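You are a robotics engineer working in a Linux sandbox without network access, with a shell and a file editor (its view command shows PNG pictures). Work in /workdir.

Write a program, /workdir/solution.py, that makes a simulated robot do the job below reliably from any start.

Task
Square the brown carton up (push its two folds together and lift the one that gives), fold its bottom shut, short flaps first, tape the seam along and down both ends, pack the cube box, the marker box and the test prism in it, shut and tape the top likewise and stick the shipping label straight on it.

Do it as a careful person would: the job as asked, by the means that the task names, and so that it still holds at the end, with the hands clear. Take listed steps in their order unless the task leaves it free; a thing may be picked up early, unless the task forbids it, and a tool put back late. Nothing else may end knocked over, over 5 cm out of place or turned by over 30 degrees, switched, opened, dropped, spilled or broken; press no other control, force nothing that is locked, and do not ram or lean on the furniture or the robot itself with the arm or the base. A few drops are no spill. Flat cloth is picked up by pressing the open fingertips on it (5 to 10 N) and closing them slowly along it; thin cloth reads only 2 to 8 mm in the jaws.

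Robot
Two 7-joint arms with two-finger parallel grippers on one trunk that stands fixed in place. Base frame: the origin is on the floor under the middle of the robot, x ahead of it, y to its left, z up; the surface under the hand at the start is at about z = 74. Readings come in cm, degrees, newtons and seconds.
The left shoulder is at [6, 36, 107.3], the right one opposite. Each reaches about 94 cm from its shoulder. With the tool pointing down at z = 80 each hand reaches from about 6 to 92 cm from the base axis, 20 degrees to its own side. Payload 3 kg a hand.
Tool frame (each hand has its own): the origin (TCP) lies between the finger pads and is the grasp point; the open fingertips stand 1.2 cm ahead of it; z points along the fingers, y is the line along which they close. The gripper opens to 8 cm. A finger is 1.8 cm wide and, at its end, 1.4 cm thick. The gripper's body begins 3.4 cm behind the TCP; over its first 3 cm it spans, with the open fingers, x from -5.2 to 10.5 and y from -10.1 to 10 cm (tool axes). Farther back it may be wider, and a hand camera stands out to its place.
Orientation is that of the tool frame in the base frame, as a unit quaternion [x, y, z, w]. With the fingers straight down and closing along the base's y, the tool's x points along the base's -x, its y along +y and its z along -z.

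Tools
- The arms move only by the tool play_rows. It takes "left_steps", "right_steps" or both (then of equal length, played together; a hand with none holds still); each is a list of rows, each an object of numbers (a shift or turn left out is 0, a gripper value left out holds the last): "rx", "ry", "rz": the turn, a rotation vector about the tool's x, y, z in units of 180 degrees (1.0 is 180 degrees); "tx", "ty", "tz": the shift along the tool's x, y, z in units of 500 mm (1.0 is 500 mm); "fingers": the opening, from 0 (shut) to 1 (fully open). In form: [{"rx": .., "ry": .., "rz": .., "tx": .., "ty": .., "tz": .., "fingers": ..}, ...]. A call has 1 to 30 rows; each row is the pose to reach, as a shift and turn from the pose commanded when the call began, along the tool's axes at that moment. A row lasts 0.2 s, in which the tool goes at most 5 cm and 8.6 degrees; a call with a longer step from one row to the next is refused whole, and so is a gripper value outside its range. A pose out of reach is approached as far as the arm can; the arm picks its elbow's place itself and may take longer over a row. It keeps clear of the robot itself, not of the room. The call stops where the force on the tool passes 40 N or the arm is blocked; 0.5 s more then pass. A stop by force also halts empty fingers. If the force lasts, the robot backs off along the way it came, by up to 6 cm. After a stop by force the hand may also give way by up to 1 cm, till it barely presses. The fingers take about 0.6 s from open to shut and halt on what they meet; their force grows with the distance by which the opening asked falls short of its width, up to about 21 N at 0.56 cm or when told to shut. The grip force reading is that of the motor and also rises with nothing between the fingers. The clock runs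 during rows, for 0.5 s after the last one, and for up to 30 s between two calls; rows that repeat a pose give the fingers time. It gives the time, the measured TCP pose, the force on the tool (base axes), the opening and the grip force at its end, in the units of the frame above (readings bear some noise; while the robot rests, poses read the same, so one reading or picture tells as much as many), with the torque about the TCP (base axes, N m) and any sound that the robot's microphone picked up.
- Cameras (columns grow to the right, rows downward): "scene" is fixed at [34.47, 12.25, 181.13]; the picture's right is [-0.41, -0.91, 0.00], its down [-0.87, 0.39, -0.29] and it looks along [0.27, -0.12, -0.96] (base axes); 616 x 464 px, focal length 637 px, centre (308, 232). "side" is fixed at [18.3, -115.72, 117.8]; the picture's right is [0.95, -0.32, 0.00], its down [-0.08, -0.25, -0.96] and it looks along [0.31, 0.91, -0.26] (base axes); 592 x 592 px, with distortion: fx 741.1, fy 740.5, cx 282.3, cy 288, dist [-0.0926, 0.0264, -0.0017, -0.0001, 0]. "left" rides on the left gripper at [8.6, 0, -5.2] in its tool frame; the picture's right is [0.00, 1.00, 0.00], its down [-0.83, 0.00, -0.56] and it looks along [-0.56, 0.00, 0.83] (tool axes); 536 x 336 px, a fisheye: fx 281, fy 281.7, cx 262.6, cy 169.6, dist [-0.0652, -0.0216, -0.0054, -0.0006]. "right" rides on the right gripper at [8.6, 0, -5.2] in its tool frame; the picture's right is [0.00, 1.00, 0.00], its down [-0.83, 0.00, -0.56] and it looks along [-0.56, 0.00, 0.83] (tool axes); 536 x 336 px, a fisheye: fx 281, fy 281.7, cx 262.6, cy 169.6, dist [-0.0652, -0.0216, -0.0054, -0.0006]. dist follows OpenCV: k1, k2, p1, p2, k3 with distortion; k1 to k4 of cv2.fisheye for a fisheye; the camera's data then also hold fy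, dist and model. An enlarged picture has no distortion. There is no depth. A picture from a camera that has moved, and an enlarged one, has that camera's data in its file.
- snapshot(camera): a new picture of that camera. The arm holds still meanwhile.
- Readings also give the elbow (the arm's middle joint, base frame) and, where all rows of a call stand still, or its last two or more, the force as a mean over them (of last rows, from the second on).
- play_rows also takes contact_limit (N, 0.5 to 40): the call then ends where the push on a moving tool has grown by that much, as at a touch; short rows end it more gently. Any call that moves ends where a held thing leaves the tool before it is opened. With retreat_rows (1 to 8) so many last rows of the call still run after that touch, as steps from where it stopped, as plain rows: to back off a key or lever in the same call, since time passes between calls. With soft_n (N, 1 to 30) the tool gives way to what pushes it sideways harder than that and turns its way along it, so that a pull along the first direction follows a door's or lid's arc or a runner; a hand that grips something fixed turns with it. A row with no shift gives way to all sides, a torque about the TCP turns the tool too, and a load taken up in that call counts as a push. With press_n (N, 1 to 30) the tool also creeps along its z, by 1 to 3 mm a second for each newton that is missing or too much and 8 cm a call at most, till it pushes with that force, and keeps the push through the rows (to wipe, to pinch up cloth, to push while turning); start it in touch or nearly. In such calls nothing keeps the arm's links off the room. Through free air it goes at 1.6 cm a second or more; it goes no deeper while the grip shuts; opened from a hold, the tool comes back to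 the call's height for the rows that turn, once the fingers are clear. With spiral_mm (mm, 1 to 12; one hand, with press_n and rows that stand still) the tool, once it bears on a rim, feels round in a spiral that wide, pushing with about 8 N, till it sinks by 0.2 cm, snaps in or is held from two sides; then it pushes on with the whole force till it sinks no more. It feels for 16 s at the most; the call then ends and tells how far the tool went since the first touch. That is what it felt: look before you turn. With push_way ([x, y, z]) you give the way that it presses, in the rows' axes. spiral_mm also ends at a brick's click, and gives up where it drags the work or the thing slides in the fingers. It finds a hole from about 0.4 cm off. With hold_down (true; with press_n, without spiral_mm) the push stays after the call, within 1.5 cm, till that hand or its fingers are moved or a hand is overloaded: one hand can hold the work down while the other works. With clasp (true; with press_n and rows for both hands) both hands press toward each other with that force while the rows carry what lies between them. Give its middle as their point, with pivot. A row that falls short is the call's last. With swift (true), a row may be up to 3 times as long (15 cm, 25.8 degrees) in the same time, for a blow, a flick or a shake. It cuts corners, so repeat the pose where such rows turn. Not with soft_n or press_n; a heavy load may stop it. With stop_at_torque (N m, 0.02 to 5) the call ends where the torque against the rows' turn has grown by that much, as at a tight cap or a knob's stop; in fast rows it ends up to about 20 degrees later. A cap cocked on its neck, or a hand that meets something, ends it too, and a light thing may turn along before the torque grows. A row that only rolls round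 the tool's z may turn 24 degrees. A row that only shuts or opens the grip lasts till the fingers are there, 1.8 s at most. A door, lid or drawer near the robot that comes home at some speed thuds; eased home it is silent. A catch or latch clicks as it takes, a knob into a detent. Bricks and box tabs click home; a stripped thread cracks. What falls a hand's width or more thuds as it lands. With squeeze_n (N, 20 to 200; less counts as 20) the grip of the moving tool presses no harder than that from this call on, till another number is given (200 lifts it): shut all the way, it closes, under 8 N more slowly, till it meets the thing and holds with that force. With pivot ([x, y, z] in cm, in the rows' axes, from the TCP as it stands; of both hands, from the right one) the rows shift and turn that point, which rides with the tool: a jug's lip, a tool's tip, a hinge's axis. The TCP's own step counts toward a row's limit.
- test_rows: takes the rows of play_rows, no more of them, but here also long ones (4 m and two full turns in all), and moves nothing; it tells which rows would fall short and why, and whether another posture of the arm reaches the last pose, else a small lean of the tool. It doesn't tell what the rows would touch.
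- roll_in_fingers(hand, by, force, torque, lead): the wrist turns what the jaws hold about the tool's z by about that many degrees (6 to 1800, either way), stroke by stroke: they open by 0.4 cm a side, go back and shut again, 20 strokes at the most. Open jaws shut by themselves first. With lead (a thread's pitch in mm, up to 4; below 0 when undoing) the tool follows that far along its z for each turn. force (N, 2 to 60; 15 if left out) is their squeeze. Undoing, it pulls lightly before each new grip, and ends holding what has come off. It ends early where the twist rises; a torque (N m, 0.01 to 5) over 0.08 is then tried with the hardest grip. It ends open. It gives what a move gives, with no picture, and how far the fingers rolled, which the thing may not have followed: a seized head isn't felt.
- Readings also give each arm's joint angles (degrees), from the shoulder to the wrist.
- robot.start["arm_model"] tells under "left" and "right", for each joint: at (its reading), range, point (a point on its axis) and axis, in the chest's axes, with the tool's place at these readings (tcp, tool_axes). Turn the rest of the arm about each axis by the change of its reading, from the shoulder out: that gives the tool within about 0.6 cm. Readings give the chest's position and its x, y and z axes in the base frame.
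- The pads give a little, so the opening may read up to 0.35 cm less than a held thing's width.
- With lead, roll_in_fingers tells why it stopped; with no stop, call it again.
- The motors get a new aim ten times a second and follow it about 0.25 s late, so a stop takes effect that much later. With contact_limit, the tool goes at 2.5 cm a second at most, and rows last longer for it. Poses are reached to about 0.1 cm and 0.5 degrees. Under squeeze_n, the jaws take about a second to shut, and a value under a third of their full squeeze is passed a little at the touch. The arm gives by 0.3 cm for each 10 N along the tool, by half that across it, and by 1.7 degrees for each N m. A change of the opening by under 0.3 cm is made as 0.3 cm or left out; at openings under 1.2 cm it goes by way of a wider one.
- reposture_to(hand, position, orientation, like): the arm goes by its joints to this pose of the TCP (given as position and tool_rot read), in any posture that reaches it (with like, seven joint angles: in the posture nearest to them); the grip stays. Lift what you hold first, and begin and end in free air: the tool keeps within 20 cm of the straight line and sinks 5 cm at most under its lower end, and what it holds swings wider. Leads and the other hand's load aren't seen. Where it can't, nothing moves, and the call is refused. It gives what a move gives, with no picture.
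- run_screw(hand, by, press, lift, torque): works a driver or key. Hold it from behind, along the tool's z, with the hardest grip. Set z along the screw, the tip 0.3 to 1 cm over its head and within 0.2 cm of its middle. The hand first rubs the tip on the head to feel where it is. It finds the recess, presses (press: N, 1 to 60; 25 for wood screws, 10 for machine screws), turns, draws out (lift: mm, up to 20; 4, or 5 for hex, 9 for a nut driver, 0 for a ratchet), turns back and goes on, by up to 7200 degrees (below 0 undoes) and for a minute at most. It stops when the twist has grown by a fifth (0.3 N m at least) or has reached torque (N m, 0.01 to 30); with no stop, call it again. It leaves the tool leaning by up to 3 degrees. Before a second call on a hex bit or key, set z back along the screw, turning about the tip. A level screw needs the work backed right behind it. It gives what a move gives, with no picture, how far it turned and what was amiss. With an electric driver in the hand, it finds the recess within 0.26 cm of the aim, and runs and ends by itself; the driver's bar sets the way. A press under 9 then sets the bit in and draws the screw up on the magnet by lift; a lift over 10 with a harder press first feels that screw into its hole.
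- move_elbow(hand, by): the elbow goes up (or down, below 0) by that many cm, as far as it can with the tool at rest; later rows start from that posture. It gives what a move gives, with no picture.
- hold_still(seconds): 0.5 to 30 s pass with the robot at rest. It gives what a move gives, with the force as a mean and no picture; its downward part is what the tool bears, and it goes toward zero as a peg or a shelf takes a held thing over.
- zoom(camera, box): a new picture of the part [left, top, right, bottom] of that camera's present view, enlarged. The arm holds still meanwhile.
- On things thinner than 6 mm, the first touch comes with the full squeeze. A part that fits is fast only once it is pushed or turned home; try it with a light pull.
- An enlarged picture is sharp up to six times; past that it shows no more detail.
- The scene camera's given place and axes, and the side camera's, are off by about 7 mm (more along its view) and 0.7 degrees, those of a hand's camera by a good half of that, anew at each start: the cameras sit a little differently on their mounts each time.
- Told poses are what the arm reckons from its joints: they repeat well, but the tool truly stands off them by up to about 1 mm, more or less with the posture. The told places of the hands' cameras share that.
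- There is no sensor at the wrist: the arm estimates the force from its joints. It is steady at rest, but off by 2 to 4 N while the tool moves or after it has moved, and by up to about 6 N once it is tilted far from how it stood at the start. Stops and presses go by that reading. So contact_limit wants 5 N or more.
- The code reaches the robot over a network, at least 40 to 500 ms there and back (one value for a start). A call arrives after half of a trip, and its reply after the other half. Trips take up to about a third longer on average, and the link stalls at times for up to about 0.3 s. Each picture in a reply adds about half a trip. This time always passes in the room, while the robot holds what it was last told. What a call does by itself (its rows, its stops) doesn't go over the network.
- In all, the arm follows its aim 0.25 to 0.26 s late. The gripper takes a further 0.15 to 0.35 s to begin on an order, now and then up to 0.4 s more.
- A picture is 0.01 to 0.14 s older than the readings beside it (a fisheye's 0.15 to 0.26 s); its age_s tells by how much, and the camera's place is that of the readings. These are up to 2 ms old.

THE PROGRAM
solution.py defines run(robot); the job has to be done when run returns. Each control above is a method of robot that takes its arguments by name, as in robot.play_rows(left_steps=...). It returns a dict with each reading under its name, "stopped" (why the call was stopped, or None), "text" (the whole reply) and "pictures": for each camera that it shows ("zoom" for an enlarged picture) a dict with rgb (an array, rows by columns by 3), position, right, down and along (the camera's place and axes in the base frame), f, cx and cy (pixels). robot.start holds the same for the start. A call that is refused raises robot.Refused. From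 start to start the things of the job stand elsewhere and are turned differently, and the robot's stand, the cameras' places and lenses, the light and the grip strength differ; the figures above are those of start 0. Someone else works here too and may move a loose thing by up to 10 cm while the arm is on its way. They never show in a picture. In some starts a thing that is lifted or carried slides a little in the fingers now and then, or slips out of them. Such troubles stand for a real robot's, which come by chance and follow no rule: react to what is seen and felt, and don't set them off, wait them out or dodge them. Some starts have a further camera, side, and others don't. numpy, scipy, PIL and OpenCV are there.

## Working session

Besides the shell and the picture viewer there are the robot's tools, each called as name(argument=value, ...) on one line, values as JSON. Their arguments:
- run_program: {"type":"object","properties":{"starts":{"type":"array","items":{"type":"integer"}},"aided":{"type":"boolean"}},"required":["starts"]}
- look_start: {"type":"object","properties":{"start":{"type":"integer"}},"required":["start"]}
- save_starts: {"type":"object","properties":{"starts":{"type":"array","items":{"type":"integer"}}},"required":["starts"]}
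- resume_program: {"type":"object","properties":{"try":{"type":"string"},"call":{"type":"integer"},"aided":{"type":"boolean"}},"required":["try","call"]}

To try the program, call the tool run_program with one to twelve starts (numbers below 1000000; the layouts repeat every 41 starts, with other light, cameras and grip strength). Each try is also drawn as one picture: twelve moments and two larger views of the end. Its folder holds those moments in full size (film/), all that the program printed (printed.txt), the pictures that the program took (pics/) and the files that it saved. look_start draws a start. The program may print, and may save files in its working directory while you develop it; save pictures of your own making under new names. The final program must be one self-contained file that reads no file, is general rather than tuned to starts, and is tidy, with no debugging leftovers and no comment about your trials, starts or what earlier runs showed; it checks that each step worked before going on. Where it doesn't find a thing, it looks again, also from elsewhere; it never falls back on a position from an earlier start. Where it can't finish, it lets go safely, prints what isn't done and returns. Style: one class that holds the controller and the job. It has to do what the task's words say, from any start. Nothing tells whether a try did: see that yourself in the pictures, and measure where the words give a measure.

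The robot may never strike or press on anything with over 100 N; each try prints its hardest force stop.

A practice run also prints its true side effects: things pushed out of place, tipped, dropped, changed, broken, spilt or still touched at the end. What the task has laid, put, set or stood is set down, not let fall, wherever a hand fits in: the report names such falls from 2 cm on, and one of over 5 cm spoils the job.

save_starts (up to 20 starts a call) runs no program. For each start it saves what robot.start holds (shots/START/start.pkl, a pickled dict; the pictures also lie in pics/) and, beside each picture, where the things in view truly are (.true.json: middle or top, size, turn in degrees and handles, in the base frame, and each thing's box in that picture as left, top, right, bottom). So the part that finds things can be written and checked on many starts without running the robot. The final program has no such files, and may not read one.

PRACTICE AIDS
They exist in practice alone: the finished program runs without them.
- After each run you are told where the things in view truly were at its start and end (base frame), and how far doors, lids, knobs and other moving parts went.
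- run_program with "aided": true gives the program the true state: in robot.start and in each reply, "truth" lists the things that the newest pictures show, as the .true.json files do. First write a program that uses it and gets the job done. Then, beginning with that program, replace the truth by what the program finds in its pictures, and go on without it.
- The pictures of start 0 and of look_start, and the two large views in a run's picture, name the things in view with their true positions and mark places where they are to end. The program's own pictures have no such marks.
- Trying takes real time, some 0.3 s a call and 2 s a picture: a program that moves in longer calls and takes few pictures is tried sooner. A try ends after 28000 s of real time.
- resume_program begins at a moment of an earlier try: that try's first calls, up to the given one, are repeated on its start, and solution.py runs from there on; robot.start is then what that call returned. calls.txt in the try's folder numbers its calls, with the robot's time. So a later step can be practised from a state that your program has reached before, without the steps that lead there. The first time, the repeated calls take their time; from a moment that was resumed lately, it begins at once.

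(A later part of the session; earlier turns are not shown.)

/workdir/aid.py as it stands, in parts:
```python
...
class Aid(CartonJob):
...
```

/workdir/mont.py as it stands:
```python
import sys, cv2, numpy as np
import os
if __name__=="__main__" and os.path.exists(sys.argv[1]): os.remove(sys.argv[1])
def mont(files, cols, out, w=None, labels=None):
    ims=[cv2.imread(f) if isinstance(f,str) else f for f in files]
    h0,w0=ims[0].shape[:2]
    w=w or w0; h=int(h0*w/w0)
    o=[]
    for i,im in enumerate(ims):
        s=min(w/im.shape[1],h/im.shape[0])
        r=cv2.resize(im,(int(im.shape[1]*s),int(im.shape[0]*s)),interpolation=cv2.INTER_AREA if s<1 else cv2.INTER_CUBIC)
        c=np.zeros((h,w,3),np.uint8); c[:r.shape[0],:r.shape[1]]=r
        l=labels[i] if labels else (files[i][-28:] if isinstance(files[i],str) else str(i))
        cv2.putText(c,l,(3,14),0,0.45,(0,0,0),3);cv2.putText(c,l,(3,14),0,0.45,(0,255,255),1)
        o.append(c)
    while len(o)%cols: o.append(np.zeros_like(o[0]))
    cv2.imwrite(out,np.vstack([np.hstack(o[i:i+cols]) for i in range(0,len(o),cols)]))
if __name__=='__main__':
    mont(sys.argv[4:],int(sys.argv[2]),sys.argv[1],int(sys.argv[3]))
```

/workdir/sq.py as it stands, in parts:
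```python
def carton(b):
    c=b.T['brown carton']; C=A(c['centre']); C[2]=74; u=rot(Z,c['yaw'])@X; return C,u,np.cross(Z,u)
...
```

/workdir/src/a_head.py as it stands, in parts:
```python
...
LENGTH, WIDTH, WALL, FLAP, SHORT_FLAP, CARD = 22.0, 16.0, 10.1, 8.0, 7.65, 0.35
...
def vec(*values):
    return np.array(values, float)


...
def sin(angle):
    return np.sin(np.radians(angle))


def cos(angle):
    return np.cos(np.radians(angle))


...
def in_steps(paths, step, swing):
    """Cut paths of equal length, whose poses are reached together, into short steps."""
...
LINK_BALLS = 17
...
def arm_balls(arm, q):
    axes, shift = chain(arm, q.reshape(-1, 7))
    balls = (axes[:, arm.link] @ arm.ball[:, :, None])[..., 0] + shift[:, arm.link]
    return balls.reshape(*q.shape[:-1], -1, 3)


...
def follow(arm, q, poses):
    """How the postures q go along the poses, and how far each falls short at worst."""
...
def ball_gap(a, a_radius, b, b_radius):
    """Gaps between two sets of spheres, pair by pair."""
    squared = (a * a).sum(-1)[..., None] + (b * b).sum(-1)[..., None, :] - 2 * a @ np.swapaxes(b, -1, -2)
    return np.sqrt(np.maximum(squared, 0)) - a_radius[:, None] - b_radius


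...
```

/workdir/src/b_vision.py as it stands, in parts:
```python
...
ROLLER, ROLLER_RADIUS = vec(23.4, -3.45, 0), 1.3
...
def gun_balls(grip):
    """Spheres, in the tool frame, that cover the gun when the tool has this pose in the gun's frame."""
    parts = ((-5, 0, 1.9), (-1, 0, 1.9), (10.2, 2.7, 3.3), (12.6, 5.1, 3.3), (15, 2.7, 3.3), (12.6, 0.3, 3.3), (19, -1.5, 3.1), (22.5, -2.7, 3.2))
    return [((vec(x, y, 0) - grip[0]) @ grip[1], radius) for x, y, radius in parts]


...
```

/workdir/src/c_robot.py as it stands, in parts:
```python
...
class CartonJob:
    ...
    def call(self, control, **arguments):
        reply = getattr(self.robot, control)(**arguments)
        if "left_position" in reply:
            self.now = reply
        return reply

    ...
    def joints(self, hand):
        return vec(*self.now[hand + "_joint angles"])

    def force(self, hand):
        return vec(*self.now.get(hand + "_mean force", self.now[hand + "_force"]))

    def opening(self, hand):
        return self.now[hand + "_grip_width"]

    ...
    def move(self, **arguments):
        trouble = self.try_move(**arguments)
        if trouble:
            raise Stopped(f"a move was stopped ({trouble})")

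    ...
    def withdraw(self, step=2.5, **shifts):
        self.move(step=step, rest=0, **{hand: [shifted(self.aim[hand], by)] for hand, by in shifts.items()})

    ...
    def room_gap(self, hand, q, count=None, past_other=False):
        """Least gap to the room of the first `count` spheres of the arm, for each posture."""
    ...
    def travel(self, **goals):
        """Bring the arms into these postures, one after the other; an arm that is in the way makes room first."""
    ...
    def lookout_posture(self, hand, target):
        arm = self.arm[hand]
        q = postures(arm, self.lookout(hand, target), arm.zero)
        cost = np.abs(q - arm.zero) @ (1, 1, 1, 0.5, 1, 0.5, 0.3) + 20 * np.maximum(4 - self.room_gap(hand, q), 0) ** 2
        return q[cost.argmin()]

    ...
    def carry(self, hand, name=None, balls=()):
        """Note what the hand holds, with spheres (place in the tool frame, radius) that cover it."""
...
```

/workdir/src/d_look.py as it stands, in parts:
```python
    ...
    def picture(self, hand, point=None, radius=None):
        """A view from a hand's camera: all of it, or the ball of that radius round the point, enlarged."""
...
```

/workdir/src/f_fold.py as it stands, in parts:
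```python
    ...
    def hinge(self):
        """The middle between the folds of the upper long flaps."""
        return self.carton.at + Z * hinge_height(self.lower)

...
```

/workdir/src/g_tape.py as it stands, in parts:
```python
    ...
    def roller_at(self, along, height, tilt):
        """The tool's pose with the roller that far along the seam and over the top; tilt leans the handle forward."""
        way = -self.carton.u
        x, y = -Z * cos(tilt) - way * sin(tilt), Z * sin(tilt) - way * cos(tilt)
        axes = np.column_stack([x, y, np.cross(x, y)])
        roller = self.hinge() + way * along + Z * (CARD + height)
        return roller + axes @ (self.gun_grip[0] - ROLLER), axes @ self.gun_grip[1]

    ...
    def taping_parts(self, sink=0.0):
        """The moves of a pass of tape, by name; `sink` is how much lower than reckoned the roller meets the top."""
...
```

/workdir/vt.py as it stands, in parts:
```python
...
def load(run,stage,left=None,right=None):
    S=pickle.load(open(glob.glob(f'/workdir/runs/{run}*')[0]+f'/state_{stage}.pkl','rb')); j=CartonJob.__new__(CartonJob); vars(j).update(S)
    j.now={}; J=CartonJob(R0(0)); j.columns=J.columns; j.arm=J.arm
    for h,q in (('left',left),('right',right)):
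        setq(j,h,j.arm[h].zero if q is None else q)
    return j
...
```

View /workdir/v/a.png

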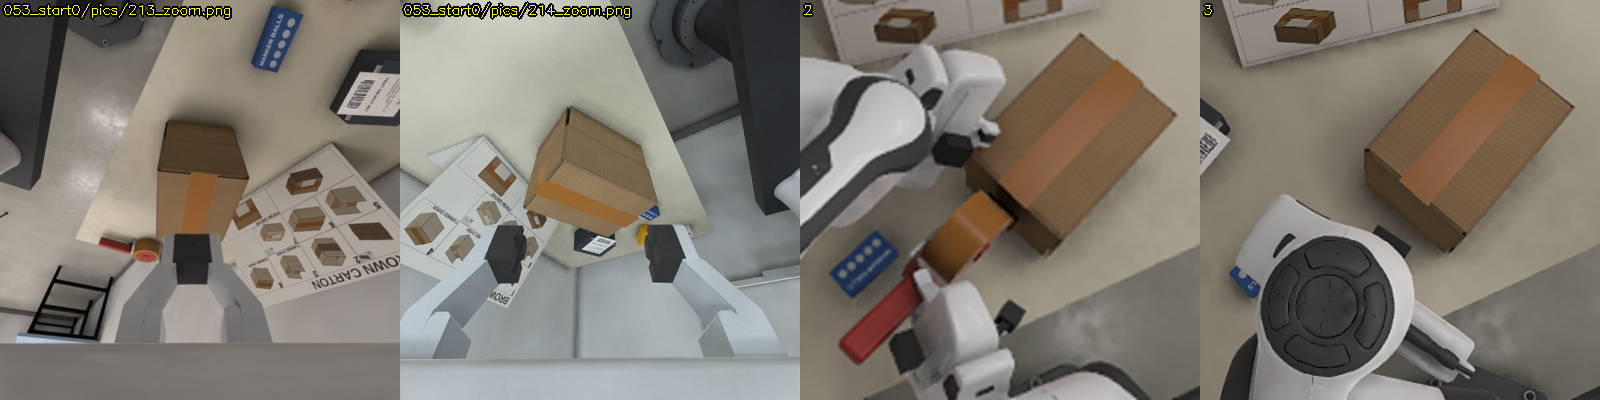

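```bash
cd /workdir; sed -n '150,156p' runs/053_start0/calls.txt | cut -c1-200; cat > t1.py <<'EOF'
from vt import *
j=load('052_start0','swivel',left=[-29,46,61,111,23,46,-168],right=[94,-52,-71,144,-130,31,95])
r=ROLLER_RADIUS; wall=LENGTH/2+CARD+r
print(j.roller_at(-10.6,r-.2,-3)[0], j.roller_at(0.5,r-.35,-3)[0], j.carton.at,j.carton.yaw)
for psi in (65,75,85,95,105):
    P=[j.roller_at(*p) for p in ((0.5,r,-3),(11,r,0),(wall,r,30),(wall,0,psi),(wall,-7.5,psi))]
    poses=in_steps({'right':P},2,4)['right']
    tr,sh=follow(j.arm['right'],j.joints('right')[None],poses); tr=tr[:,0]
    G=ball_gap(arm_balls(j.arm['left'],j.joints('left')),j.arm['left'].radius,arm_balls(j.arm['right'],tr),j.arm['right'].radius)
    print(psi,sh,tr[-1].round(),P[-1][0],j.room_gap('right',tr,LINK_BALLS).min(),G.min())
EOF
OMP_NUM_THREADS=1 python t1.py
```

```text
150 414.2 s play_rows
151 418.1 s play_rows
152 420.2 s play_rows
153 424.9 s play_rows
154 431.7 s play_rows
155 433.8 s play_rows
156 438.1 s play_rows
[ 59.1  -24.89 111.84] [ 54.96 -14.59 111.69] [ 53.77 -10.86  74.  ] -68.06923570635328
65 [0.] [118.  37. -55. 121. -84.  46.  79.] [43.09 14.88 95.95] 5.642206678235781 4.732255358660471
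75 [0.] [116.  44. -51. 116. -81.  49.  72.] [42.47 16.43 93.14] 4.113986379440356 5.179719419202189
85 [0.] [115.  51. -48. 112. -79.  53.  65.] [42.04 17.49 90.09] 3.2623813191684325 5.3049694941810275
95 [0.] [113.  58. -46. 108. -78.  57.  59.] [41.81 18.05 86.88] 2.7851628155127406 3.8808703182221507
105 [0.] [112.  64. -43. 105. -77.  60.  53.] [41.8  18.08 83.62] 2.041368205443746 3.543745032656144
```

```bash
cd /workdir; cat > ex1.py <<'EOF'

def _tape(self):
    sink = 0.24; r = ROLLER_RADIUS; wall = LENGTH / 2 + CARD + r
    parts = self.taping_parts(sink)
    self.aim["right"] = parts["first half"]["right"][-1][:2]; self.aim["left"] = parts["steady"]["left"][-1][:2]
    way = -self.carton.u
    def go(a, h, t, step=0.5, cams=()):
        self.move(step=step, swing=3, rest=3, right=[self.roller_at(a, h - sink, t)])
        F = self.force("right"); T = vec(*self.now["right_torque"]); heard = [l for l in self.now["text"].split("\n") if "heard" in l]
        print("%.2f %.2f %.0f Fw %.1f Fz %.1f T %.2f g%.2f L%s" % (a, h, t, F @ way, F[2], T @ self.carton.v, self.opening("right"), self.force("left")), heard)
        for c in cams: self.call("snapshot", camera=c)
    go(8, r - .35, -3)
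    for a in (9, 10, 10.5, 11): go(a, r - .45, -3)
    e = LENGTH / 2 + CARD
    for a in (0, 15, 30, 45, 60, 75, 90):
        go(e + (r - .55) * sin(a), (r - .55) * cos(a), a * 80 / 90, cams=("side", "left") if a % 45 == 0 else ())
    for h in (-1, -2, -3, -4, -5.5, -7): go(wall - .7, h, 80)
    self.call("snapshot", camera="left"); self.call("snapshot", camera="scene"); self.call("snapshot", camera="right")
    for t in (70, 60, 50, 45, 40, 35): go(wall - .7, -7, t)
    self.call("snapshot", camera="left"); self.call("snapshot", camera="scene")
    go(wall + 3, -7, 35); go(wall + 4, 6, 15, 2)
    self.call("snapshot", camera="left"); self.call("snapshot", camera="scene"); self.call("snapshot", camera="right")
Aid.tape = _tape
EOF
./mk first=tape last=tape from=052_start0:swivel plans ex1.py
```

```text
resume 052_start0 call 130
```

resume_program(try="053_start0", call=152, aided=true)

```text
start 0: the program ran to its end; ended at 489 s after 40 calls; force stops 0; side effects: parcel back bottom is still touched; parcel gun is still touched; picture: runs/054_start0/film.png
truly, at the start (base frame, cm): brown carton middle [59.2, -11.2, 74.2], turned -86.0 degrees; cube box middle [45.8, 42.3, 75.5], turned -3.0 degrees; brown carton inside top [54.8, -11.6, 82.3], turned -86.0 degrees; marker box middle [51.3, 20.2, 75.7], turned 110.0 degrees; test prism middle [58.3, 35.9, 75.8], turned 150.0 degrees; shipping label middle [71.8, 23.9, 81.5], turned -61.0 degrees; brown carton left bottom flap middle [50.3, -8.9, 74.8], turned to 0.0 degrees (shut 90.0, open 0.0); brown carton front bottom flap middle [50.1, -11.9, 74.2], turned to 0.0 degrees (shut 90.0, open 0.0); brown carton left wall middle [59.0, -8.2, 74.8], turned to 2.0 degrees (shut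 90.0, open 0.0); brown carton back bottom flap middle [51.3, -27.9, 75.1], turned to 0.0 degrees (shut 90.0, open 0.0); brown carton back wall middle [60.4, -27.2, 75.1], turned to 178.0 degrees (shut 90.0, open 0.0); brown carton right bottom flap middle [51.9, -30.8, 74.5], turned to -0.0 degrees (shut 90.0, open 0.0); brown carton right wall middle [60.7, -30.2, 74.5], turned to 2.0 degrees (shut 90.0, open 0.0); brown carton left top flap middle [67.7, -7.6, 74.8], turned to 0.0 degrees (shut 90.0, open 0.0); brown carton front top flap middle [68.3, -10.5, 74.2], turned to 0.0 degrees (shut 90.0, open 0.0); brown carton back top flap middle [69.5, -26.5, 75.1], turned to 0.0 degrees (shut 90.0, open 0.0)
truly, at the end (base frame, cm): brown carton middle [46.7, -15.0, 87.2], turned -65.0 degrees; cube box middle [45.8, 42.3, 75.5], turned -3.0 degrees; brown carton inside top [54.1, -11.5, 91.7], turned -65.0 degrees; marker box middle [51.3, 20.2, 75.7], turned 110.0 degrees; test prism middle [58.3, 35.9, 75.8], turned 150.0 degrees; shipping label middle [71.8, 23.9, 81.5], turned -61.0 degrees; red tape gun middle [47.9, 3.4, 113.2], turned -64.0 degrees; brown carton back bottom flap middle [57.9, -9.8, 92.3], turned to 90.0 degrees (shut 90.0, open 0.0); brown carton left wall middle [49.4, -1.4, 87.1], turned to 89.6 degrees (shut 90.0, open 0.0); brown carton back wall middle [61.6, -8.1, 87.2], turned to 90.4 degrees (shut 90.0, open 0.0); brown carton front bottom flap middle [50.4, -13.2, 92.3], turned to 90.1 degrees (shut 90.0, open 0.0); brown carton right bottom flap middle [57.2, -17.9, 91.9], turned to 89.8 degrees (shut 90.0, open 0.0); brown carton left top flap middle [49.4, -1.5, 78.4], turned to -0.0 degrees (shut 90.0, open 0.0); brown carton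 back top flap middle [61.5, -8.1, 78.1], turned to 0.8 degrees (shut 90.0, open 0.0); brown carton right wall middle [59.0, -21.6, 87.3], turned to 89.6 degrees (shut 90.0, open 0.0); brown carton front top flap middle [46.8, -15.0, 78.1], turned to 0.5 degrees (shut 90.0, open 0.0)
truly, parts that move: brown carton left bottom flap turns from 90 (shut) to 0 (open) degrees: 0 at the start, 0 to 90 on the way, 89.8 at the end; brown carton front bottom flap turns from 90 (shut) to 0 (open) degrees: 0 at the start, 0 to 90.3 on the way, 90.1 at the end; brown carton left wall turns from 90 (shut) to 0 (open) degrees: 2 at the start, 2 to 89.7 on the way, 89.6 at the end; brown carton back bottom flap turns from 90 (shut) to 0 (open) degrees: 0 at the start, 0 to 90.3 on the way, 90 at the end; brown carton back wall turns from 90 (shut) to 0 (open) degrees: 178 at the start, 90.3 to 178 on the way, 90.4 at the end; brown carton right bottom flap turns from 90 (shut) to 0 (open) degrees: -0 at the start, -0 to 90 on the way, 89.8 at the end; brown carton right wall turns from 90 (shut) to 0 (open) degrees: 2 at the start, 2 to 89.7 on the way, 89.6 at the end; brown carton left top flap turns from 90 (shut) to 0 (open) degrees: 0 at the start, 0 to 0 on the way, -0 at the end
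8.00 0.95 -3 Fw 1.2 Fz 9.7 T 0.20 g2.20 L[-2.   1.4 10. ] ['heard: rip, rip']
9.00 0.85 -3 Fw 0.7 Fz 13.1 T 0.13 g2.20 L[-1.9  1.4  9.9] ['heard: rip']
10.00 0.85 -3 Fw 0.9 Fz 13.1 T 0.28 g2.20 L[-1.8  1.4  9.9] []
10.50 0.85 -3 Fw 3.8 Fz 4.7 T 0.39 g2.22 L[-1.8  1.2 10.1] []
11.00 0.85 -3 Fw 2.8 Fz 0.0 T 0.08 g2.22 L[-2.   1.5 10.2] []
11.35 0.75 0 Fw 2.8 Fz 0.2 T 0.11 g2.20 L[-1.8  1.3 10.1] []
11.54 0.72 13 Fw 1.7 Fz -0.1 T 0.09 g2.20 L[-1.2  0.9 10.6] []
11.72 0.65 27 Fw 1.8 Fz 0.1 T 0.03 g2.20 L[-1.   1.8  9.3] []
11.88 0.53 40 Fw 1.1 Fz 0.0 T 0.14 g2.20 L[-0.6  2.   9.5] []
12.00 0.38 53 Fw 2.5 Fz 1.0 T 0.23 g2.20 L[-0.2  1.5  9.7] []
12.07 0.19 67 Fw 4.8 Fz 2.9 T 0.33 g2.20 L[-0.   1.4  9.7] ['heard: rip']
12.10 0.00 80 Fw 4.0 Fz 2.6 T 0.45 g2.20 L[0.2 0.8 9.7] []
11.95 -1.00 80 Fw 5.3 Fz 2.7 T 0.64 g2.20 L[0.3 0.5 9.8] []
11.95 -2.00 80 Fw 6.1 Fz 2.7 T 0.76 g2.20 L[0.6 0.4 9.7] ['heard: rip']
11.95 -3.00 80 Fw 5.4 Fz 2.5 T 0.65 g2.20 L[0.6 0.3 9.7] []
11.95 -4.00 80 Fw 6.2 Fz 2.7 T 0.69 g2.20 L[0.6 0.4 9.8] []
11.95 -5.50 80 Fw 5.0 Fz 3.3 T 0.63 g2.20 L[0.6 0.5 9.7] ['heard: rip']
11.95 -7.00 80 Fw 5.8 Fz 2.5 T 0.61 g2.20 L[0.5 0.5 9.7] []
11.95 -7.00 70 Fw 4.8 Fz -0.7 T 0.47 g2.20 L[0.2 0.4 9.3] []
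11.95 -7.00 60 Fw 4.1 Fz -0.2 T 0.35 g2.20 L[0.3 0.4 9.4] []
11.95 -7.00 50 Fw 4.7 Fz -0.5 T 0.45 g2.20 L[0.2 0.6 9.5] []
11.95 -7.00 45 Fw 4.6 Fz 0.9 T 0.48 g2.20 L[0.  0.6 9.5] []
11.95 -7.00 40 Fw 9.6 Fz 2.4 T 0.47 g2.20 L[ 1.1 -1.   9.1] []
11.95 -7.00 35 Fw 13.7 Fz 7.5 T 0.54 g2.24 L[ 2.7 -3.5  8.8] []
15.65 -7.00 35 Fw 2.0 Fz 0.2 T 0.32 g2.22 L[ 0.2 -0.6 10.3] []
16.65 6.00 15 Fw 3.1 Fz -0.7 T -0.04 g2.20 L[ 0.8 -1.6 10.4] ['heard: snap']
== tape call 170 t 488 cpu 0
```

```bash
cd /workdir; ls runs/054_start0/pics | grep png | tail -14; python - <<'EOF'
import cv2,glob
from mont import mont
fs=sorted(glob.glob('runs/054_start0/pics/*.png'))[-14:]
L=[f for f in fs if 'left' in f]; S=[f for f in fs if 'scene' in f]; D=[f for f in fs if 'side' in f]; R=[f for f in fs if 'right' in f]
mont([cv2.imread(f)[130:400,150:510] for f in S]+[cv2.imread(f)[200:420,120:420] for f in D]+R+L[-3:-2],3,'v/a.png',500)
EOF
```

```text
199_side.png
200_left.png
204_side.png
205_left.png
210_side.png
211_left.png
218_left.png
219_scene.png
220_right.png
227_left.png
228_scene.png
231_left.png
232_scene.png
233_right.png
```

View /workdir/v/a.png

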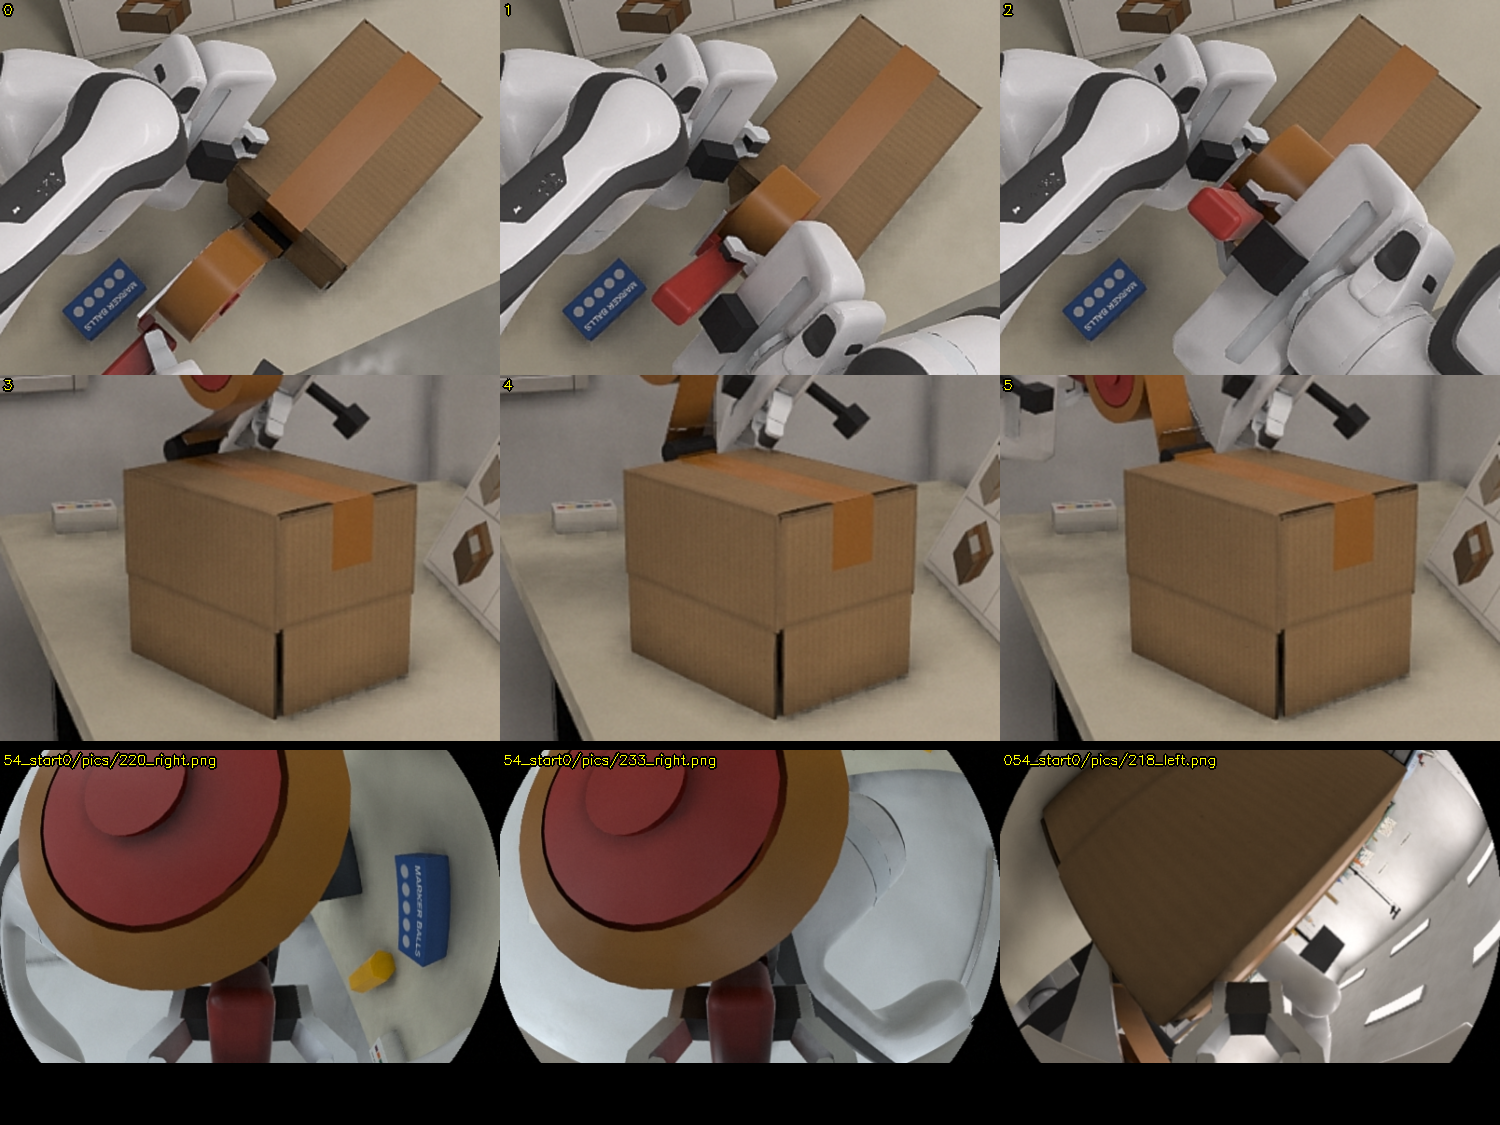

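```bash
cd /workdir; grep -l "snap'\|snap\"\|heard: .*snap" runs/*/printed.txt runs/*/log.txt 2>/dev/null; for f in $(grep -l "heard: .*snap" runs/0[23]*/printed.txt); do echo $f; grep -B7 -A1 "heard: .*snap" $f | cut -c1-170; done | head -90
```

```text
runs/034_start0/printed.txt
runs/054_start0/printed.txt
runs/053_start0/log.txt
runs/054_start0/log.txt
runs/034_start0/printed.txt
   q [18.9, 15.9, 12.6, 123.8, 61.9, 34.7, -110.6] [-78.4, 50.2, 106.5, 144.1, 75.3, 34.3, 47.7]
   ! off right 3.2 6.5 [-89.7, 64.0, 121.8, 171.0, 102.9, 22.6, -32.9]
   ! off right 3.14 6.4 [-89.9, 64.0, 122.0, 171.1, 103.2, 22.4, -33.1]
[13] round roller [40.63 -5.19 93.73] F [ 4.1  4.5 -0.6] M [-0.47, 0.45, 0.21] hd [ 0.08 -0.17  0.07] ce [ 9.42  1.49 -0.  ] L [-2.   1.9  8.9]
   q [18.9, 15.9, 12.6, 123.8, 61.9, 34.6, -110.6] [-89.9, 64.0, 122.0, 171.1, 103.2, 22.4, -33.1]
   ! off right 3.08 6.4 [-89.2, 62.9, 120.0, 170.6, 102.4, 23.4, -34.0]
[15] press roller [41.09 -5.14 93.09] F [ 3.5  3.3 -0.2] M [-0.55, 0.49, 0.31] hd [ 0.09 -0.11  0.02] ce [ 9.43  1.55 -0.05] L [-1.8  1.6  8.9]
   ! 16 None ['heard: snap, rip']
   ! off right 2.88 6.4 [-85.3, 57.5, 108.7, 171.0, 102.8, 29.6, -44.1]
```

```bash
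cd /workdir; python - <<'EOF'
s=open('ex1.py').read()
a=s.index("    go(8, r"); b=s.index("Aid.tape")
s=s[:a]+'''    go(10, r - .4, -3, 0.6)
    e = LENGTH / 2 + CARD
    go(11, r - .1, 5); go(wall - .5, r - .5, 40); go(wall, 0, 72)
    for h in (-.5, -2, -3.5, -5.3): go(wall - .7, h, 72)
    for t, o in ((55, -.7), (45, -.7), (40, -.6), (35, -.3), (30, 0), (25, .4)): go(wall + o, -5.3, t, cams=("left",) if t in (45, 30) else ())
    for o in (2, 4, 6, 8, 10): go(wall + o, -5.3 + o / 2, 30, 1.5)
    self.move(step=1.5, left=parts["leave"]["left"])
    self.carry("right", "tape gun", gun_balls(self.gun_grip))
    go(wall + 6, 12, 15, 2); go(-14, 8, 0, 3)
    self.travel(left=self.lookout_posture("left", self.station.at))
    self.picture("left", self.hinge() + way * 11 - 3 * Z, 9)
'''+s[b:]
open('ex1.py','w').write(s)
EOF
./mk first=tape last=tape from=052_start0:swivel plans ex1.py
```

```text
resume 052_start0 call 130
```

resume_program(try="053_start0", call=152, aided=true)

```text
start 0: the program ran to its end; ended at 489 s after 29 calls; force stops 0; side effects: parcel gun is still touched; picture: runs/055_start0/film.png
truly, at the start (base frame, cm): brown carton middle [59.2, -11.2, 74.2], turned -86.0 degrees; cube box middle [45.8, 42.3, 75.5], turned -3.0 degrees; brown carton inside top [54.8, -11.6, 82.3], turned -86.0 degrees; marker box middle [51.3, 20.2, 75.7], turned 110.0 degrees; test prism middle [58.3, 35.9, 75.8], turned 150.0 degrees; shipping label middle [71.8, 23.9, 81.5], turned -61.0 degrees; brown carton left bottom flap middle [50.3, -8.9, 74.8], turned to 0.0 degrees (shut 90.0, open 0.0); brown carton front bottom flap middle [50.1, -11.9, 74.2], turned to 0.0 degrees (shut 90.0, open 0.0); brown carton left wall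 middle [59.0, -8.2, 74.8], turned to 2.0 degrees (shut 90.0, open 0.0); brown carton back bottom flap middle [51.3, -27.9, 75.1], turned to 0.0 degrees (shut 90.0, open 0.0); brown carton back wall middle [60.4, -27.2, 75.1], turned to 178.0 degrees (shut 90.0, open 0.0); brown carton right bottom flap middle [51.9, -30.8, 74.5], turned to -0.0 degrees (shut 90.0, open 0.0); brown carton right wall middle [60.7, -30.2, 74.5], turned to 2.0 degrees (shut 90.0, open 0.0); brown carton left top flap middle [67.7, -7.6, 74.8], turned to 0.0 degrees (shut 90.0, open 0.0); brown carton front top flap middle [68.3, -10.5, 74.2], turned to 0.0 degrees (shut 90.0, open 0.0); brown carton back top flap middle [69.5, -26.5, 75.1], turned to 0.0 degrees (shut 90.0, open 0.0)
truly, at the end (base frame, cm): brown carton middle [46.0, -14.1, 87.1], turned -68.0 degrees; cube box middle [45.8, 42.3, 75.5], turned -3.0 degrees; brown carton inside top [53.6, -11.1, 91.6], turned -68.0 degrees; marker box middle [51.3, 20.2, 75.7], turned 110.0 degrees; test prism middle [58.3, 35.9, 75.8], turned 150.0 degrees; shipping label middle [71.8, 23.9, 81.5], turned -61.0 degrees; red tape gun middle [60.8, -28.5, 114.5], turned 25.0 degrees; brown carton right bottom flap middle [56.3, -17.7, 91.8], turned to 89.9 degrees (shut 90.0, open 0.0); brown carton left bottom flap middle [51.0, -4.5, 91.8], turned to 89.9 degrees (shut 90.0, open 0.0); brown carton left wall middle [49.5, -0.7, 87.1], turned to 89.6 degrees (shut 90.0, open 0.0); brown carton back bottom flap middle [57.5, -9.6, 92.2], turned to 90.0 degrees (shut 90.0, open 0.0); brown carton front bottom flap middle [49.8, -12.6, 92.2], turned to 90.2 degrees (shut 90.0, open 0.0); brown carton right wall middle [57.9, -21.5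, 87.1], turned to 89.6 degrees (shut 90.0, open 0.0); brown carton back wall middle [61.3, -8.1, 87.1], turned to 90.4 degrees (shut 90.0, open 0.0); brown carton left top flap middle [49.5, -0.7, 78.4], turned to -0.0 degrees (shut 90.0, open 0.0); brown carton right top flap middle [57.8, -21.5, 78.4], turned to 0.0 degrees (shut 90.0, open 0.0)
truly, parts that move: brown carton left bottom flap turns from 90 (shut) to 0 (open) degrees: 0 at the start, 0 to 90 on the way, 89.9 at the end; brown carton front bottom flap turns from 90 (shut) to 0 (open) degrees: 0 at the start, 0 to 90.3 on the way, 90.2 at the end; brown carton left wall turns from 90 (shut) to 0 (open) degrees: 2 at the start, 2 to 89.6 on the way, 89.6 at the end; brown carton back bottom flap turns from 90 (shut) to 0 (open) degrees: 0 at the start, 0 to 90.3 on the way, 90 at the end; brown carton back wall turns from 90 (shut) to 0 (open) degrees: 178 at the start, 90.4 to 178 on the way, 90.4 at the end; brown carton right bottom flap turns from 90 (shut) to 0 (open) degrees: -0 at the start, -0 to 90 on the way, 89.9 at the end; brown carton right wall turns from 90 (shut) to 0 (open) degrees: 2 at the start, 2 to 89.6 on the way, 89.6 at the end; brown carton left top flap turns from 90 (shut) to 0 (open) degrees: 0 at the start, 0 to 0 on the way, -0 at the end
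10.00 0.90 -3 Fw 0.9 Fz 10.9 T 0.15 g2.20 L[-2.   1.5 10. ] ['heard: rip, rip, rip']
11.00 1.20 5 Fw 2.6 Fz 0.8 T 0.17 g2.20 L[-1.8  1.3 10. ] []
12.15 0.80 40 Fw 1.6 Fz 0.3 T 0.22 g2.24 L[-0.5  1.7  9.4] []
12.65 0.00 72 Fw 1.0 Fz 1.3 T 0.28 g2.24 L[-0.2  1.5 10.3] []
11.95 -0.50 72 Fw 2.7 Fz 1.5 T 0.38 g2.24 L[-0.2  1.6 10.3] []
11.95 -2.00 72 Fw 3.3 Fz 1.2 T 0.51 g2.24 L[-0.3  1.1 10.5] []
11.95 -3.50 72 Fw 2.8 Fz 1.0 T 0.47 g2.24 L[-0.3  1.2 10.5] []
11.95 -5.30 72 Fw 3.3 Fz 1.2 T 0.55 g2.24 L[-0.3  1.1 10.5] []
11.95 -5.30 55 Fw 4.1 Fz -0.9 T 0.18 g2.24 L[-0.2  1.  10.3] []
11.95 -5.30 45 Fw 3.6 Fz 0.0 T -0.02 g2.24 L[-0.3  1.2 10.3] []
12.05 -5.30 40 Fw 3.2 Fz 0.6 T 0.26 g2.24 L[-0.3  1.2 10.3] ['heard: snap']
12.35 -5.30 35 Fw 4.0 Fz -0.3 T 0.14 g2.24 L[-0.6  1.4 10.3] []
12.65 -5.30 30 Fw 4.6 Fz 0.5 T 0.31 g2.24 L[-0.3  1.1 10.2] []
13.05 -5.30 25 Fw 7.2 Fz 3.9 T 0.28 g2.24 L[-0.3  1.1 10.1] []
14.65 -4.30 30 Fw 0.9 Fz 0.8 T 0.19 g2.20 L[0.  1.2 9.3] []
16.65 -3.30 30 Fw 1.8 Fz -0.1 T 0.12 g2.20 L[-0.2  1.3  9.3] []
18.65 -2.30 30 Fw 1.8 Fz -0.3 T 0.11 g2.20 L[-0.6  1.4  9.4] []
20.65 -1.30 30 Fw 2.1 Fz -0.7 T 0.10 g2.20 L[-0.7  1.3  9.5] []
22.65 -0.30 30 Fw 1.3 Fz 0.5 T 0.24 g2.20 L[-0.6  1.2  9.4] []
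18.65 12.00 15 Fw 2.3 Fz -0.6 T -0.05 g2.20 L[-0.6  1.1 -0.2] []
-14.00 8.00 0 Fw 2.8 Fz 0.7 T -0.15 g2.20 L[ 0.4  0.9 -0.8] []
== tape call 159 t 489 cpu 1
```

```bash
cd /workdir; python - <<'EOF'
import cv2,glob
from mont import mont
fs=sorted(glob.glob('runs/055_start0/pics/*.png'))[-3:]
mont(fs,3,'v/a.png',500)
EOF
```

```text
(no output)
```

View /workdir/v/a.png

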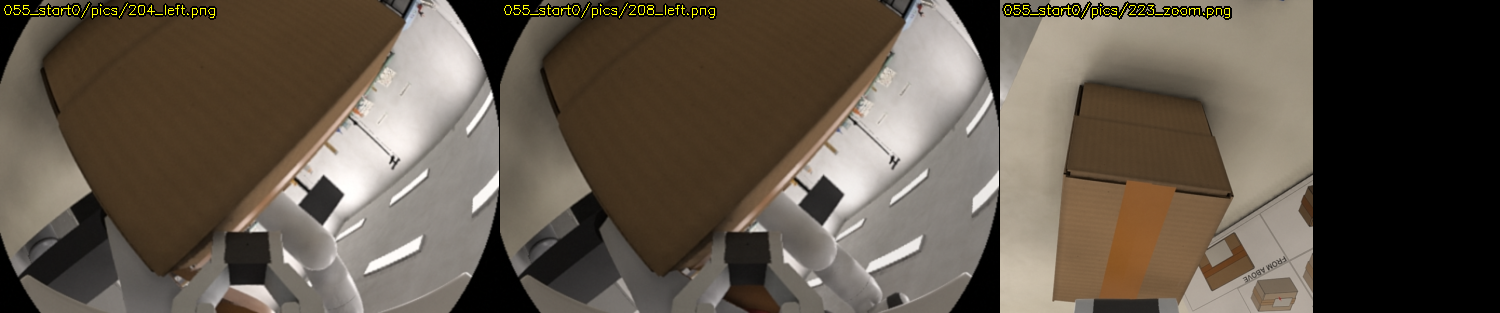

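```bash
cd /workdir; python - <<'EOF'
s=open('ex1.py').read()
s=s.replace('''    go(10, r - .4, -3, 0.6)''','''    self.withdraw(0.3, left=-0.3 * Z)
    go(10, r - .4, -3, 0.6)''')
s=s.replace("for h in (-.5, -2, -3.5, -5.3): go(wall - .7, h, 72)","for h in (-.5, -2, -3.5, -5.6): go(wall - 1.5, h, 72)")
s=s.replace("((55, -.7), (45, -.7), (40, -.6), (35, -.3), (30, 0), (25, .4)): go(wall + o, -5.3, t, cams=(\"left\",) if t in (45, 30) else ())","((55, -.8), (45, -.7), (40, -.6), (35, -.3)): go(wall + o, -5.6, t)")
s=s.replace("for o in (2, 4, 6, 8, 10):","for o in (4, 10):")
open('ex1.py','w').write(s)
EOF
./mk first=tape last=tape from=052_start0:swivel plans ex1.py
```

```text
resume 052_start0 call 130
```

resume_program(try="053_start0", call=152, aided=true)

```text
start 0: the program ran to its end; ended at 481 s after 23 calls; force stops 0; side effects: parcel gun is still touched; picture: runs/056_start0/film.png
truly, at the start (base frame, cm): brown carton middle [59.2, -11.2, 74.2], turned -86.0 degrees; cube box middle [45.8, 42.3, 75.5], turned -3.0 degrees; brown carton inside top [54.8, -11.6, 82.3], turned -86.0 degrees; marker box middle [51.3, 20.2, 75.7], turned 110.0 degrees; test prism middle [58.3, 35.9, 75.8], turned 150.0 degrees; shipping label middle [71.8, 23.9, 81.5], turned -61.0 degrees; brown carton left bottom flap middle [50.3, -8.9, 74.8], turned to 0.0 degrees (shut 90.0, open 0.0); brown carton front bottom flap middle [50.1, -11.9, 74.2], turned to 0.0 degrees (shut 90.0, open 0.0); brown carton left wall middle [59.0, -8.2, 74.8], turned to 2.0 degrees (shut 90.0, open 0.0); brown carton back bottom flap middle [51.3, -27.9, 75.1], turned to 0.0 degrees (shut 90.0, open 0.0); brown carton back wall middle [60.4, -27.2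, 75.1], turned to 178.0 degrees (shut 90.0, open 0.0); brown carton right bottom flap middle [51.9, -30.8, 74.5], turned to -0.0 degrees (shut 90.0, open 0.0); brown carton right wall middle [60.7, -30.2, 74.5], turned to 2.0 degrees (shut 90.0, open 0.0); brown carton left top flap middle [67.7, -7.6, 74.8], turned to 0.0 degrees (shut 90.0, open 0.0); brown carton front top flap middle [68.3, -10.5, 74.2], turned to 0.0 degrees (shut 90.0, open 0.0); brown carton back top flap middle [69.5, -26.5, 75.1], turned to 0.0 degrees (shut 90.0, open 0.0)
truly, at the end (base frame, cm): brown carton middle [46.1, -13.9, 87.1], turned -68.0 degrees; cube box middle [45.8, 42.3, 75.5], turned -3.0 degrees; brown carton inside top [53.7, -10.9, 91.6], turned -68.0 degrees; marker box middle [51.3, 20.2, 75.7], turned 110.0 degrees; test prism middle [58.3, 35.9, 75.8], turned 150.0 degrees; shipping label middle [71.8, 23.9, 81.5], turned -61.0 degrees; red tape gun middle [60.8, -28.5, 114.5], turned 88.0 degrees; brown carton right bottom flap middle [56.4, -17.6, 91.8], turned to 89.9 degrees (shut 90.0, open 0.0); brown carton left bottom flap middle [51.1, -4.4, 91.8], turned to 89.9 degrees (shut 90.0, open 0.0); brown carton left wall middle [49.7, -0.6, 87.1], turned to 89.6 degrees (shut 90.0, open 0.0); brown carton back bottom flap middle [57.6, -9.5, 92.2], turned to 90.1 degrees (shut 90.0, open 0.0); brown carton front bottom flap middle [49.9, -12.4, 92.2], turned to 90.2 degrees (shut 90.0, open 0.0); brown carton right wall middle [57.9, -21.4, 87.1], turned to 89.6 degrees (shut 90.0, open 0.0); brown carton back wall middle [61.4, -8.0, 87.1], turned to 90.4 degrees (shut 90.0, open 0.0); brown carton left top flap middle [49.7, -0.6, 78.4], turned to -0.0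 degrees (shut 90.0, open 0.0); brown carton right top flap middle [57.9, -21.4, 78.4], turned to 0.0 degrees (shut 90.0, open 0.0)
truly, parts that move: brown carton left bottom flap turns from 90 (shut) to 0 (open) degrees: 0 at the start, 0 to 90 on the way, 89.9 at the end; brown carton front bottom flap turns from 90 (shut) to 0 (open) degrees: 0 at the start, 0 to 90.3 on the way, 90.2 at the end; brown carton left wall turns from 90 (shut) to 0 (open) degrees: 2 at the start, 2 to 89.6 on the way, 89.6 at the end; brown carton back bottom flap turns from 90 (shut) to 0 (open) degrees: 0 at the start, 0 to 90.3 on the way, 90.1 at the end; brown carton back wall turns from 90 (shut) to 0 (open) degrees: 178 at the start, 90.4 to 178 on the way, 90.4 at the end; brown carton right bottom flap turns from 90 (shut) to 0 (open) degrees: -0 at the start, -0 to 90 on the way, 89.9 at the end; brown carton right wall turns from 90 (shut) to 0 (open) degrees: 2 at the start, 2 to 89.6 on the way, 89.6 at the end; brown carton left top flap turns from 90 (shut) to 0 (open) degrees: 0 at the start, 0 to 0 on the way, -0 at the end
10.00 0.90 -3 Fw 1.1 Fz 10.9 T 0.28 g2.20 L[-1.9  2.  14.1] ['heard: rip, rip, rip']
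11.00 1.20 5 Fw 3.4 Fz 0.1 T 0.06 g2.20 L[-1.8  1.8 14.2] []
12.15 0.80 40 Fw 1.2 Fz 0.4 T 0.31 g2.26 L[-1.2  2.1 13.5] []
12.65 0.00 72 Fw 2.6 Fz 2.0 T 0.41 g2.26 L[-1.   2.1 13.9] ['heard: rip']
11.15 -0.50 72 Fw 7.7 Fz 1.1 T 0.83 g2.34 L[-0.3  1.2 13.9] []
11.15 -2.00 72 Fw 7.2 Fz 1.4 T 0.76 g2.34 L[-0.2  1.2 13.9] ['heard: rip']
11.15 -3.50 72 Fw 7.4 Fz 2.1 T 0.77 g2.34 L[-0.3  1.2 13.9] ['heard: rip']
11.15 -5.60 72 Fw 5.5 Fz 1.9 T 0.71 g2.34 L[-0.3  1.2 13.9] []
11.85 -5.60 55 Fw 2.9 Fz 0.4 T 0.38 g2.34 L[-0.6  1.7 14. ] []
11.95 -5.60 45 Fw 3.2 Fz -0.6 T 0.22 g2.34 L[-0.6  1.8 14. ] []
12.05 -5.60 40 Fw 2.2 Fz 0.2 T 0.09 g2.34 L[-1.   1.5 13.8] []
12.35 -5.60 35 Fw 3.1 Fz -0.3 T 0.28 g2.32 L[-1.1  1.6 13.8] []
16.65 -3.30 30 Fw 2.4 Fz 0.1 T 0.02 g2.30 L[-1.3  1.3 13.8] []
22.65 -0.30 30 Fw 1.8 Fz 0.5 T 0.05 g2.26 L[-1.   1.2 14. ] ['heard: snap']
18.65 12.00 15 Fw 2.4 Fz -0.4 T -0.02 g2.20 L[-0.4  1.4 -1. ] []
-14.00 8.00 0 Fw 2.6 Fz -0.7 T -0.07 g2.20 L[0.3 1.9 0.7] []
== tape call 153 t 481 cpu 0
```

```bash
cd /workdir; python - <<'EOF'
import cv2,glob
from mont import mont
fs=sorted(glob.glob('runs/056_start0/pics/*.png'))[-1:]
mont(fs,1,'v/a.png',400)
EOF
```

```text
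(no output)
```

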